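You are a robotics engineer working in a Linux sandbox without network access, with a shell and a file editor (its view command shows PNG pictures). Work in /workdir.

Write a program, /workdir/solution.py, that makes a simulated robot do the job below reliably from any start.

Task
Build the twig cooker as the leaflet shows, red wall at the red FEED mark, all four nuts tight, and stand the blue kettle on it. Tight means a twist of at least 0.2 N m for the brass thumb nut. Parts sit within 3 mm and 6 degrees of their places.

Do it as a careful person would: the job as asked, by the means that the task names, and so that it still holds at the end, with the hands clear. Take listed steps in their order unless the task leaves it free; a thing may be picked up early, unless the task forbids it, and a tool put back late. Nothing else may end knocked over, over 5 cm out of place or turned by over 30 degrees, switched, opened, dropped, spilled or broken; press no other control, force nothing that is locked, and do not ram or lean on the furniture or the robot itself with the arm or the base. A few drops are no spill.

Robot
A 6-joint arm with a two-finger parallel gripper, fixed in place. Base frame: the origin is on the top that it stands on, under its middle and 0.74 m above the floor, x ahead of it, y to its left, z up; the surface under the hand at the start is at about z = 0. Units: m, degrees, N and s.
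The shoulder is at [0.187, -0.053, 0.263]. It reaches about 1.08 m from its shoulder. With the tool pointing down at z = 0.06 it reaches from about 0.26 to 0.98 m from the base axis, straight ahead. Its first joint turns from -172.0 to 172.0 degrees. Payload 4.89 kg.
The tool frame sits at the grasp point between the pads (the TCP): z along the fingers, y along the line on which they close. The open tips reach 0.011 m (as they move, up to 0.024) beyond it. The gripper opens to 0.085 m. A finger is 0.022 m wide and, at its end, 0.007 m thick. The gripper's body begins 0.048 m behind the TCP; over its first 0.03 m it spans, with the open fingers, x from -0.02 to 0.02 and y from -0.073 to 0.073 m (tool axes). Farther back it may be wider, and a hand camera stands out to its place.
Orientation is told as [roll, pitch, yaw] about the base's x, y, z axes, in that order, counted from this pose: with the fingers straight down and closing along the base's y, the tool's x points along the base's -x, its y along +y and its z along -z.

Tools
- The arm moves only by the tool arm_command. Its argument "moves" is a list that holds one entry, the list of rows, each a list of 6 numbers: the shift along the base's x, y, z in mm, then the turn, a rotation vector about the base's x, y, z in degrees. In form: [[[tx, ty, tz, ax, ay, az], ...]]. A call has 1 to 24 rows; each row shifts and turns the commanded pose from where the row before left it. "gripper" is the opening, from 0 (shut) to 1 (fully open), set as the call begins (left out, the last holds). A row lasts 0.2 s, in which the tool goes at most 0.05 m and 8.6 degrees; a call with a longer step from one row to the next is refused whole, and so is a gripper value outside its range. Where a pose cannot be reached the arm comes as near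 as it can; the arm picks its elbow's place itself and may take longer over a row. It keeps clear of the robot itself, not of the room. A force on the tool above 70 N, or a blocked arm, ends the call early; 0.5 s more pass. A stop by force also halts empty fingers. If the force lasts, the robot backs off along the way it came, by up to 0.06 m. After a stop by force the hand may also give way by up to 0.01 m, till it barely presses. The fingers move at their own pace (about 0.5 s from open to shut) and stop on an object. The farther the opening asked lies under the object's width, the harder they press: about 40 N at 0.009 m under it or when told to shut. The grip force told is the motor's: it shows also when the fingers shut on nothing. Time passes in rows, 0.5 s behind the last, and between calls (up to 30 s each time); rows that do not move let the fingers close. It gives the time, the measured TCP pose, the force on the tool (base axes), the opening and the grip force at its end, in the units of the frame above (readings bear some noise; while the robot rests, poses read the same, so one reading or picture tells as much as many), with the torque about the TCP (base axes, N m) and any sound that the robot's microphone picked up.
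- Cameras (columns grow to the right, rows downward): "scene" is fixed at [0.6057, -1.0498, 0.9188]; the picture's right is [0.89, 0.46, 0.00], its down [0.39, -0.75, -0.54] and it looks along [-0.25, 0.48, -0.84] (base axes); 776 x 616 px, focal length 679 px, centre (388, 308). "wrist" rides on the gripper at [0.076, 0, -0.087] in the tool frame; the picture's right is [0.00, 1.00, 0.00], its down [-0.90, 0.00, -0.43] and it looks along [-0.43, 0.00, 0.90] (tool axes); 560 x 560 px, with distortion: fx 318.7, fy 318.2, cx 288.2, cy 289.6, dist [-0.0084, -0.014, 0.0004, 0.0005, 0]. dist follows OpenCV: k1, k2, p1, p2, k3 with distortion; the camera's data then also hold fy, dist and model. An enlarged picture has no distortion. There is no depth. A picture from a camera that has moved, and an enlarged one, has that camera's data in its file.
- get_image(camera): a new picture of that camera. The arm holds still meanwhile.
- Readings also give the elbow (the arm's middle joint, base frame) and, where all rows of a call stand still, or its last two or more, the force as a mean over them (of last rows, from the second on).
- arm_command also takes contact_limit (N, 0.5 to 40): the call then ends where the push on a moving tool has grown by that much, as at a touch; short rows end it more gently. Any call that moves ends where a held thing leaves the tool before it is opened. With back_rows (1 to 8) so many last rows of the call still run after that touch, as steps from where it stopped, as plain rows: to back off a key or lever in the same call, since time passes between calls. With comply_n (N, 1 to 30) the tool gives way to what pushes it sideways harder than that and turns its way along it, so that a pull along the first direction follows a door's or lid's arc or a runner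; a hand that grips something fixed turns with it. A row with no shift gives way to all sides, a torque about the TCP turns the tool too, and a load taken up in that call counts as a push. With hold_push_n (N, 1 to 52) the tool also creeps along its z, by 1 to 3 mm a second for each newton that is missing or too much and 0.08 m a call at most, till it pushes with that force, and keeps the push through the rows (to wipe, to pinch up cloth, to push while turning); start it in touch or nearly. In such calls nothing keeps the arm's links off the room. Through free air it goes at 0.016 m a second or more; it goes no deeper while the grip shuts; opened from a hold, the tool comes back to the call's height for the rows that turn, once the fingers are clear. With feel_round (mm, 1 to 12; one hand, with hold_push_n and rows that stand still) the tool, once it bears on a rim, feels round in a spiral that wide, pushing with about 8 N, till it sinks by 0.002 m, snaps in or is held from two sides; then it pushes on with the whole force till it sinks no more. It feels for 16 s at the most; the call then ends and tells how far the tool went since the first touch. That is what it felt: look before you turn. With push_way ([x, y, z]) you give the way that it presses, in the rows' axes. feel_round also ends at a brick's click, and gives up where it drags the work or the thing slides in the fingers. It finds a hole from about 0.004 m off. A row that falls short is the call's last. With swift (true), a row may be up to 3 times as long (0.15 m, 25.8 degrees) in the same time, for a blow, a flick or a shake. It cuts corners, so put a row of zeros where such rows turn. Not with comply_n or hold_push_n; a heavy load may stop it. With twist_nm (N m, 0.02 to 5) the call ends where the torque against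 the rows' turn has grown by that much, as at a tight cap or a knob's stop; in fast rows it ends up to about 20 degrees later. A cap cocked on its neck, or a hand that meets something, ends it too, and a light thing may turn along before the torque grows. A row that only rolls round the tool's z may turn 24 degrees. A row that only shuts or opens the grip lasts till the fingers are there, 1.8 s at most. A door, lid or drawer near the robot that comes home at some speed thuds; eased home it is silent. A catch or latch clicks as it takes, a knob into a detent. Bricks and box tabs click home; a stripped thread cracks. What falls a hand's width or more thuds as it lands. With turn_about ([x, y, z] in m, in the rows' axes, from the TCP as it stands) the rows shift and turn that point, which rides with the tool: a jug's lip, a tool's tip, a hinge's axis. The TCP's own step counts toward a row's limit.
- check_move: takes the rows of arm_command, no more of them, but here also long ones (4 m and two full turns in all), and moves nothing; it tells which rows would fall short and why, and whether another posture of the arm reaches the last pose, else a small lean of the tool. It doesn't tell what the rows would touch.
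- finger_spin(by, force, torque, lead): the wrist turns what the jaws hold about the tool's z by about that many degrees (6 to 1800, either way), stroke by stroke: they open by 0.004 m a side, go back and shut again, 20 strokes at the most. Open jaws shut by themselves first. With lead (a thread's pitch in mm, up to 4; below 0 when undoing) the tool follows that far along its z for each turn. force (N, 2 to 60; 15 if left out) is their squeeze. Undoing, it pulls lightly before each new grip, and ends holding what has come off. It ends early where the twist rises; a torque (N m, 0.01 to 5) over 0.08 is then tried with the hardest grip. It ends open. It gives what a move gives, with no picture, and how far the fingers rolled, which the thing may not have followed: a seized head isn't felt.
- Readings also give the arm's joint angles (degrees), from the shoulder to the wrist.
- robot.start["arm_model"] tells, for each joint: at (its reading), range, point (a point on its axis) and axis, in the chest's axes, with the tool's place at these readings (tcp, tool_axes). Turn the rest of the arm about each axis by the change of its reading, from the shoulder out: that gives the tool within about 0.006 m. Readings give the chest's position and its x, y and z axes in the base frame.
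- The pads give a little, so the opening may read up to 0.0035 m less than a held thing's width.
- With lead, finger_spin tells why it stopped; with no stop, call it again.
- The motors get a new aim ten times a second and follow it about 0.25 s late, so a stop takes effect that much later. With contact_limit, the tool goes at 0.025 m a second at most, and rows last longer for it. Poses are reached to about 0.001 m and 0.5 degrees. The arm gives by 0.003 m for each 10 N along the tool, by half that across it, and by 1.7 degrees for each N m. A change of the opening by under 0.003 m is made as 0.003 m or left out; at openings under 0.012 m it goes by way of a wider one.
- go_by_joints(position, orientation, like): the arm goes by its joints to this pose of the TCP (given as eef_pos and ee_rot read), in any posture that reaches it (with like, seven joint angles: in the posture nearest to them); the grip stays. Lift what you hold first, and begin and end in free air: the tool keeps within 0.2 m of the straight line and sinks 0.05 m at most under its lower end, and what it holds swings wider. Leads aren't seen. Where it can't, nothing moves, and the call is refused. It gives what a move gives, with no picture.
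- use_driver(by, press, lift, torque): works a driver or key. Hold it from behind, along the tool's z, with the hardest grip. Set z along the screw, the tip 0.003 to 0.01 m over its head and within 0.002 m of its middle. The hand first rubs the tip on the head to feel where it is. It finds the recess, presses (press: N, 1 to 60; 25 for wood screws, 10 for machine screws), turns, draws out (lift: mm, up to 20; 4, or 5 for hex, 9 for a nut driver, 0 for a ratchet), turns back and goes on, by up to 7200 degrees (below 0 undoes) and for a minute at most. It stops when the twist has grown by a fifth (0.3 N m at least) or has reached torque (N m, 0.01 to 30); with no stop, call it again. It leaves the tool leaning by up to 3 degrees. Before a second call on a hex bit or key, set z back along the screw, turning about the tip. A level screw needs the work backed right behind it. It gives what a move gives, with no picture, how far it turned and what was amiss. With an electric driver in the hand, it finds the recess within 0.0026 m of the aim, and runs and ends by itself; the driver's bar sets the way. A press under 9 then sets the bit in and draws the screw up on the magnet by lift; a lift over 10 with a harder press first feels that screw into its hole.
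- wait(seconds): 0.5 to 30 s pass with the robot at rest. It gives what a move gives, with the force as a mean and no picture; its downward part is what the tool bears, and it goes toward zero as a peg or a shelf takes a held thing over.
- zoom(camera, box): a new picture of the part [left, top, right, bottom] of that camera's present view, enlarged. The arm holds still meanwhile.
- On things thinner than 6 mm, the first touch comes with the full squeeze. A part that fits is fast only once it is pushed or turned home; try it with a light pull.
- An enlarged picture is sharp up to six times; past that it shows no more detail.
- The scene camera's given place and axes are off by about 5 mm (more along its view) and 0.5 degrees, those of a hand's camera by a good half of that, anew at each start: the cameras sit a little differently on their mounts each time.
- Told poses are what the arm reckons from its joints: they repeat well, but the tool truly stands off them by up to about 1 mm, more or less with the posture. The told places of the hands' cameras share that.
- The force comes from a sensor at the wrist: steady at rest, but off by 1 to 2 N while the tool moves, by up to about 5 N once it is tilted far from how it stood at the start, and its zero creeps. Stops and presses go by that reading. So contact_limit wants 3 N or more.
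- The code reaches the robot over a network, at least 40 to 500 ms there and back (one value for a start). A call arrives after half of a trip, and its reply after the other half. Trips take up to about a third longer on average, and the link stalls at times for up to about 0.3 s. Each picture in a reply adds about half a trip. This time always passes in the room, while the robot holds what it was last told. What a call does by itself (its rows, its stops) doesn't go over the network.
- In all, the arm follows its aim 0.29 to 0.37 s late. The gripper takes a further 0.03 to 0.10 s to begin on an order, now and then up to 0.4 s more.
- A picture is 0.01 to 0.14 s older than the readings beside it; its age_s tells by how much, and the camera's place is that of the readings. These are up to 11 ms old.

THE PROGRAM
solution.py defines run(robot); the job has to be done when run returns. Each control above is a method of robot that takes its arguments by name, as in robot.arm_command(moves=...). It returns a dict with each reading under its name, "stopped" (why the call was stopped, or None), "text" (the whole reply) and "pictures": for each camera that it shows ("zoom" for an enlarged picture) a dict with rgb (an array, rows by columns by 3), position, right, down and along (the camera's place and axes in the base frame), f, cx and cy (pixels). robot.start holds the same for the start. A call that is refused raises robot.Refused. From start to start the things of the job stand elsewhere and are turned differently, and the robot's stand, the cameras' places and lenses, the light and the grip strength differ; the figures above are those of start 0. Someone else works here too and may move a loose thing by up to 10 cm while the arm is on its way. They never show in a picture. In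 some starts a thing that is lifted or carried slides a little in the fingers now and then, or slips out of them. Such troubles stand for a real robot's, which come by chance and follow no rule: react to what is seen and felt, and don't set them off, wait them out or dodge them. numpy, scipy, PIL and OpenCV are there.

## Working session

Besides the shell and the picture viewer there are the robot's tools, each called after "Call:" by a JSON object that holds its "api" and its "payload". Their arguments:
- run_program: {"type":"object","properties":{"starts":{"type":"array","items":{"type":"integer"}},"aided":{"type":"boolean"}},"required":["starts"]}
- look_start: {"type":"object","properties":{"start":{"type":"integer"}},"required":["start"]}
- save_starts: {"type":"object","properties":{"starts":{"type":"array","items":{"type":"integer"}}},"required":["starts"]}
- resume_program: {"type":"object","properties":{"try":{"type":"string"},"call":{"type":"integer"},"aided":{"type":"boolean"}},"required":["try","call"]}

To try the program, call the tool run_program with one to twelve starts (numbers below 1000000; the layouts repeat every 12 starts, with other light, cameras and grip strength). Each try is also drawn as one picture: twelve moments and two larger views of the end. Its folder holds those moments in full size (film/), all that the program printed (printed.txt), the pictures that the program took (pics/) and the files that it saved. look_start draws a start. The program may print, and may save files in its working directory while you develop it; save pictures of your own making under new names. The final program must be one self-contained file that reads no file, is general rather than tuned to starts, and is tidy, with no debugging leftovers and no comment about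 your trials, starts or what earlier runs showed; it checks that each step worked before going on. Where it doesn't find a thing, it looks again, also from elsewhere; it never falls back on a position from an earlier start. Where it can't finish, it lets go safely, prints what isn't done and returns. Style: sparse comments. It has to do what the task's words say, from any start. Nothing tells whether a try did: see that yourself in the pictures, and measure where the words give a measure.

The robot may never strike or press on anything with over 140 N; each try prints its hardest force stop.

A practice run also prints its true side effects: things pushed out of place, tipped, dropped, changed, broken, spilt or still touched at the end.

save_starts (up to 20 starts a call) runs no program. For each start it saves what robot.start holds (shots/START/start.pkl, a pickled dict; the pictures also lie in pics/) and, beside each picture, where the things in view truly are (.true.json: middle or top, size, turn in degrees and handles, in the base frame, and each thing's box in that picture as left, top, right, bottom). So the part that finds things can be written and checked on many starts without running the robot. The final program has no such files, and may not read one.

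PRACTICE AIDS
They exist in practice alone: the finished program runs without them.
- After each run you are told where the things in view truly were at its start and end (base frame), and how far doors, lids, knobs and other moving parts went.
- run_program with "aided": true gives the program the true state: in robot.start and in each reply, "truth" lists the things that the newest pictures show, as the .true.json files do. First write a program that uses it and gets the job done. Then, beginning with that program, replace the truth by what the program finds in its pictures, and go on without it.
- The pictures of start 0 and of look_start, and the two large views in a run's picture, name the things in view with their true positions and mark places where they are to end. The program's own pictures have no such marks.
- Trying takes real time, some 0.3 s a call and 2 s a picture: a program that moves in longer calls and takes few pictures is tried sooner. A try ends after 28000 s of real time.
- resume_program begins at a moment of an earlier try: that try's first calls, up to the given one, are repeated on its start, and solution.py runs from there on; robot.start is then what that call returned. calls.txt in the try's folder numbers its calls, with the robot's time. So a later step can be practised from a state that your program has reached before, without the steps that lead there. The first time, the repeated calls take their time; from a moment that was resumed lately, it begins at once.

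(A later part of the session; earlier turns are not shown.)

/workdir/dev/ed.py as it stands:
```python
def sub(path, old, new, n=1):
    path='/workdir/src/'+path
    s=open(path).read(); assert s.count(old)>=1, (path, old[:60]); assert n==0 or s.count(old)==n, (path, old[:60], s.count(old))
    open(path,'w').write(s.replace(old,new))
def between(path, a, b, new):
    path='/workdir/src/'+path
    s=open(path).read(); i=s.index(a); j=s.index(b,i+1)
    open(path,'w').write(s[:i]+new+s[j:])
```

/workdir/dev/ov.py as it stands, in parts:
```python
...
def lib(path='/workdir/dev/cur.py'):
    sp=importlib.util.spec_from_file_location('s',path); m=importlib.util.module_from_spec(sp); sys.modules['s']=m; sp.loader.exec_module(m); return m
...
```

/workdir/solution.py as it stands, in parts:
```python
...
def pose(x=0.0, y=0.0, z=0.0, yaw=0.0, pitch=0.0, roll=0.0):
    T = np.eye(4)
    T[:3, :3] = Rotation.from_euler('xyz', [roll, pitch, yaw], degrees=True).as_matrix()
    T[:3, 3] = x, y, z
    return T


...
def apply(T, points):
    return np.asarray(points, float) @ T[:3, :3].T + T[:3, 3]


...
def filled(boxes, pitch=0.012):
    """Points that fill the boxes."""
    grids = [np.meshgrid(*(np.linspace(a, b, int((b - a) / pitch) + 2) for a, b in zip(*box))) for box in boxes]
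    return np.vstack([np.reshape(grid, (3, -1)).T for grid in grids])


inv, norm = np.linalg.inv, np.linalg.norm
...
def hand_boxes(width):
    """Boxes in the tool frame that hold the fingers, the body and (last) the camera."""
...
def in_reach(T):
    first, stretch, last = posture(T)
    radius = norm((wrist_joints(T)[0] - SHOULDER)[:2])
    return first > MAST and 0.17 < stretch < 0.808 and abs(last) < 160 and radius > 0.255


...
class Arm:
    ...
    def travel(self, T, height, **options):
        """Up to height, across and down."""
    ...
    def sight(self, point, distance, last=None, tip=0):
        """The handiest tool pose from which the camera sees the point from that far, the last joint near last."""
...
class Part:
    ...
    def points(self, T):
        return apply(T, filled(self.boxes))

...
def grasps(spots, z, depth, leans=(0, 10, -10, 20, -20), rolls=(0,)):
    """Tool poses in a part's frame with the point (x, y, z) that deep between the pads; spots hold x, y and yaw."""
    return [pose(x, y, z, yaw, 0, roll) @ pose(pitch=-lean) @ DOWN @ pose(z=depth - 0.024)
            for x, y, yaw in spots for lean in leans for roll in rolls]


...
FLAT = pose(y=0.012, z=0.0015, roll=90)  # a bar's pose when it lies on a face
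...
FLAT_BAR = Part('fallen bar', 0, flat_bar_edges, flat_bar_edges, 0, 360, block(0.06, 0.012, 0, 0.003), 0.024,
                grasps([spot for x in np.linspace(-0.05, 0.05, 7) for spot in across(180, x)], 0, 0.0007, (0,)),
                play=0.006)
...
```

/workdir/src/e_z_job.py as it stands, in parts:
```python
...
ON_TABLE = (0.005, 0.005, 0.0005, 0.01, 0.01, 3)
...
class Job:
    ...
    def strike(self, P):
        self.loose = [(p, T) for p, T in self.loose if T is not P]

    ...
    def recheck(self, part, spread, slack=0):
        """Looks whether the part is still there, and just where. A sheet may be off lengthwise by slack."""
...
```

Call:
{"api": "resume_program", "payload": {"try": "024_start206", "call": 544, "aided": true}}

```text
start 206: the program ran to its end; ended at 1597 s after 330 calls; force stops 0; side effects: none; picture: runs/038_start206/film.png
truly, at the start (base frame, m): cooker hearth middle [0.506, -0.31, 0.065], turned 8.0 degrees; grooved post middle [0.083, -0.489, 0.062], turned 9.0 degrees; grooved post middle [0.133, -0.481, 0.062], turned 9.0 degrees; grooved post middle [0.072, -0.42, 0.062], turned 9.0 degrees; grooved post middle [0.121, -0.412, 0.062], turned 9.0 degrees; feed wall middle [0.241, -0.401, 0.06], turned 3.0 degrees; vented wall middle [0.238, -0.351, 0.06], turned 3.0 degrees; vented wall middle [0.235, -0.302, 0.06], turned 3.0 degrees; vented wall middle [0.232, -0.252, 0.06], turned 3.0 degrees; ash pan middle [0.684, -0.443, 0.012], turned 2.0 degrees; fire grate middle [0.835, -0.45, 0.014], turned 12.0 degrees; top plate middle [0.713, -0.235, 0.01], turned -1.0 degrees; pot bar middle [0.246, -0.502, 0.022], turned 3.0 degrees; pot bar middle [0.243, -0.452, 0.022], turned 3.0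 degrees; blue billy kettle middle [0.89, -0.28, 0.06], turned 72.0 degrees; brass thumb nut middle [0.36, -0.416, 0.009], turned 6.0 degrees
truly, at the end (base frame, m): cooker hearth middle [0.506, -0.309, 0.065], turned 9.0 degrees; grooved post middle [0.578, -0.353, 0.062], turned 98.0 degrees; grooved post middle [0.449, -0.372, 0.062], turned 9.0 degrees; grooved post middle [0.43, -0.243, 0.062], turned 98.0 degrees; grooved post middle [0.558, -0.224, 0.062], turned 9.0 degrees; feed wall middle [0.514, -0.362, 0.062], turned 8.0 degrees; vented wall middle [0.569, -0.288, 0.062], turned -81.0 degrees; vented wall middle [0.439, -0.307, 0.062], turned -82.0 degrees; vented wall middle [0.495, -0.234, 0.062], turned 9.0 degrees; ash pan middle [0.505, -0.298, 0.024], turned -27.0 degrees; fire grate middle [0.504, -0.299, 0.044], turned 9.0 degrees; top plate middle [0.504, -0.298, 0.121], turned 8.0 degrees; pot bar middle [0.366, -0.5, 0.002], turned 3.0 degrees; pot bar middle [0.243, -0.451, 0.022], turned 3.0 degrees; blue billy kettle middle [0.89, -0.28, 0.06], turned 72.0 degrees; brass thumb nut middle [0.43, -0.244, 0.124], turned -39.0 degrees
the bar with its notch up is not in the fingers as it should be; trying again
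the bar with its notch up is not in its place; trying again
the fallen bar is not where it was; trying again
the fallen bar is out of reach; trying again
the fallen bar is out of reach; trying again
the fallen bar is out of reach; trying again
the fallen bar is out of reach; trying again
the fallen bar is out of reach; trying again
the fallen bar is out of reach; trying again
the fallen bar is out of reach; trying again
the fallen bar is out of reach; trying again
the fallen bar is out of reach; trying again
the fallen bar is out of reach; trying again
the fallen bar is out of reach; trying again
the fallen bar is out of reach; trying again
the fallen bar is out of reach; trying again
the fallen bar is out of reach; trying again
the fallen bar is out of reach; trying again
the fallen bar is out of reach; trying again
the fallen bar is out of reach
^^^^^^^^^^^^^^
  File "solution.py", line 1438, in persist
    raise Trouble('giving up')
<run_path>.Trouble: giving up
```

```bash
cd /workdir && grep -v ' send \|mean force' runs/038_start206/log.txt | cut -c1-190 | awk '/spot/{n++; if(n>4) next} !/spot/{n=0} {print}' | sed -n 12,60p
```

```text
[561 1078s] TROUBLE the bar with its notch up is not in the fingers as it should be
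[564 1081s] truth [('pot bar', [0.366, -0.5, 0.002], 3.0, 90), ('pot bar', [0.243, -0.451, 0.022], 3.0, 180)]
[565 1081s] fit bar_edges (504.56 -296.15 122.75 | -0.03 -0.01 9.17) 0.02 shot 6 placed (-0.02 1.77 0.04 | -0.03 -0.00 0.54) TRUE [-138.6 -203.9 -132.8] tilt 90
[565 1081s] NOTE second look
[567 1084s] fit bar_edges (505.50 -298.31 124.72 | 0.01 -0.01 7.44) 0.1 shot 7 placed (0.58 -0.50 2.01 | 0.01 -0.00 -1.19) TRUE [-139.5 -201.7 -134.7] tilt 90
[567 1084s] NOTE second look
[569 1087s] fit bar_edges (505.71 -298.47 124.30 | 0.00 0.02 7.23) 0.11 shot 8 placed (0.77 -0.69 1.59 | 0.00 0.03 -1.39) TRUE [-139.7 -201.5 -134.3] tilt 90
[569 1087s] NOTE second look
[569 1087s] TROUBLE the bar with its notch up is not in its place
[571 1089s] truth [('pot bar', [0.366, -0.5, 0.002], 3.0, 90), ('pot bar', [0.243, -0.451, 0.022], 3.0, 180)]
[578 1101s] spot bar with its notch up (243.90 -450.62 9.69 | -0.00 0.00 -176.90) 1.0 1.49
[578 1101s] spot bar with its notch up (261.54 -449.66 9.66 | 0.00 -0.00 3.10) 0.84 1.25
[578 1101s] spot bar with its notch up (222.39 -451.78 9.64 | -0.00 0.00 -176.90) 0.84 1.24
[578 1101s] spot bar with its notch up (237.99 -449.54 0.82 | 0.00 -0.00 3.05) 0.64 1.02
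[578 1101s] NOTE examined bar with its notch up [92]
[578 1101s] fit <lambda> (240.98 -525.44 -3.35 | 91.76 0.00 -0.01) None shot 12 
[581 1109s] fit flat_bar_edges (240.97 -537.73 -0.04 | 1.76 0.00 -0.03) 0.44 shot 13  TRUE [ 2.  87.1 10. ] tilt 180
[581 1109s] TROUBLE the fallen bar is not where it was
[583 1110s] truth [('pot bar', [0.366, -0.5, 0.002], 3.0, 90), ('pot bar', [0.243, -0.451, 0.022], 3.0, 180)]
[590 1122s] spot bar with its notch up (242.73 -525.37 -3.06 | 92.11 0.00 -0.08) 0.63 0.95
[590 1122s] spot bar with its notch up (261.56 -525.47 -0.17 | 98.93 -0.00 -0.02) 0.63 0.93
[590 1122s] spot bar with its notch up (232.06 -525.48 0.12 | 99.60 0.08 -0.01) 0.61 0.93
[590 1122s] spot bar with its notch up (253.59 -519.71 -0.02 | -0.00 0.00 -176.63) 0.61 0.92
[590 1122s] NOTE examined bar with its notch up []
[599 1142s] spot kettle (887.56 -289.67 -0.67 | -0.00 -0.00 72.64) 0.95 1.44
[599 1142s] spot kettle (236.89 -401.84 -0.08 | 0.00 0.00 -176.24) 0.41 0.6
[599 1142s] spot kettle (891.72 -275.53 -0.06 | 0.00 0.00 -105.81) 0.42 0.59
[599 1142s] spot kettle (262.96 -446.19 -0.14 | 0.00 0.00 -176.60) 0.38 0.55
[626 1190s] NOTE examined bar with its notch up [90]
[626 1190s] fit <lambda> (365.82 -487.86 0.67 | 90.01 0.00 2.99) None shot 28 
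[630 1199s] fit flat_bar_edges (365.96 -499.67 -0.54 | 0.01 0.00 3.01) 1.0 shot 29  TRUE [ 0.  -0.3 -9.5] tilt 90
[630 1199s] notch [1.  1.  1.  1.  1.  1.  1.  0.6 0.6 0.6 0.5 0.6 1.  1.  1.  1.  1.  1.  1. ]
[630 1199s] notch [1. 1. 1. 1. 1. 1. 1. 1. 1. 1. 1. 1. 1. 1. 1. 1. 1. 1. 1.]
[630 1199s] TROUBLE the fallen bar is out of reach
[632 1201s] truth [('pot bar', [0.366, -0.5, 0.002], 3.0, 90), ('pot bar', [0.243, -0.451, 0.022], 3.0, 180)]
[642 1215s] spot bar with its notch up (365.73 -487.94 0.95 | 90.33 0.00 3.03) 1.0 1.5
[642 1215s] spot bar with its notch up (365.73 -487.94 0.97 | 90.37 0.00 3.03) 1.0 1.44
[642 1215s] spot bar with its notch up (367.00 -511.90 0.84 | 89.73 0.00 -176.97) 1.0 1.3
[642 1215s] spot bar with its notch up (345.65 -513.06 0.68 | 89.64 -0.00 -176.94) 0.76 1.12
[642 1215s] NOTE examined bar with its notch up [90]
[642 1215s] fit <lambda> (365.73 -487.94 0.95 | 90.33 0.00 3.03) None shot 33 
[645 1224s] fit flat_bar_edges (366.22 -500.01 -0.37 | 0.33 -0.00 3.00) 1.0 shot 34  TRUE [-0.2  0.1 -9.6] tilt 90
[645 1224s] notch [1.  1.  1.  1.  1.  1.  1.  0.5 0.4 0.5 0.5 0.6 1.  1.  1.  1.  1.  1.  1. ]
[645 1224s] notch [1. 1. 1. 1. 1. 1. 1. 1. 1. 1. 1. 1. 1. 1. 1. 1. 1. 1. 1.]
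[645 1224s] TROUBLE the fallen bar is out of reach
[647 1225s] truth [('pot bar', [0.366, -0.5, 0.002], 3.0, 90), ('pot bar', [0.243, -0.451, 0.022], 3.0, 180)]
[657 1240s] spot bar with its notch up (365.73 -487.79 1.52 | 90.39 0.00 3.03) 1.0 1.5
[657 1240s] spot bar with its notch up (367.00 -511.76 1.37 | 89.64 -0.00 -176.97) 1.0 1.46
[657 1240s] spot bar with its notch up (367.00 -511.76 1.39 | 89.68 0.00 -176.97) 1.0 1.3
```

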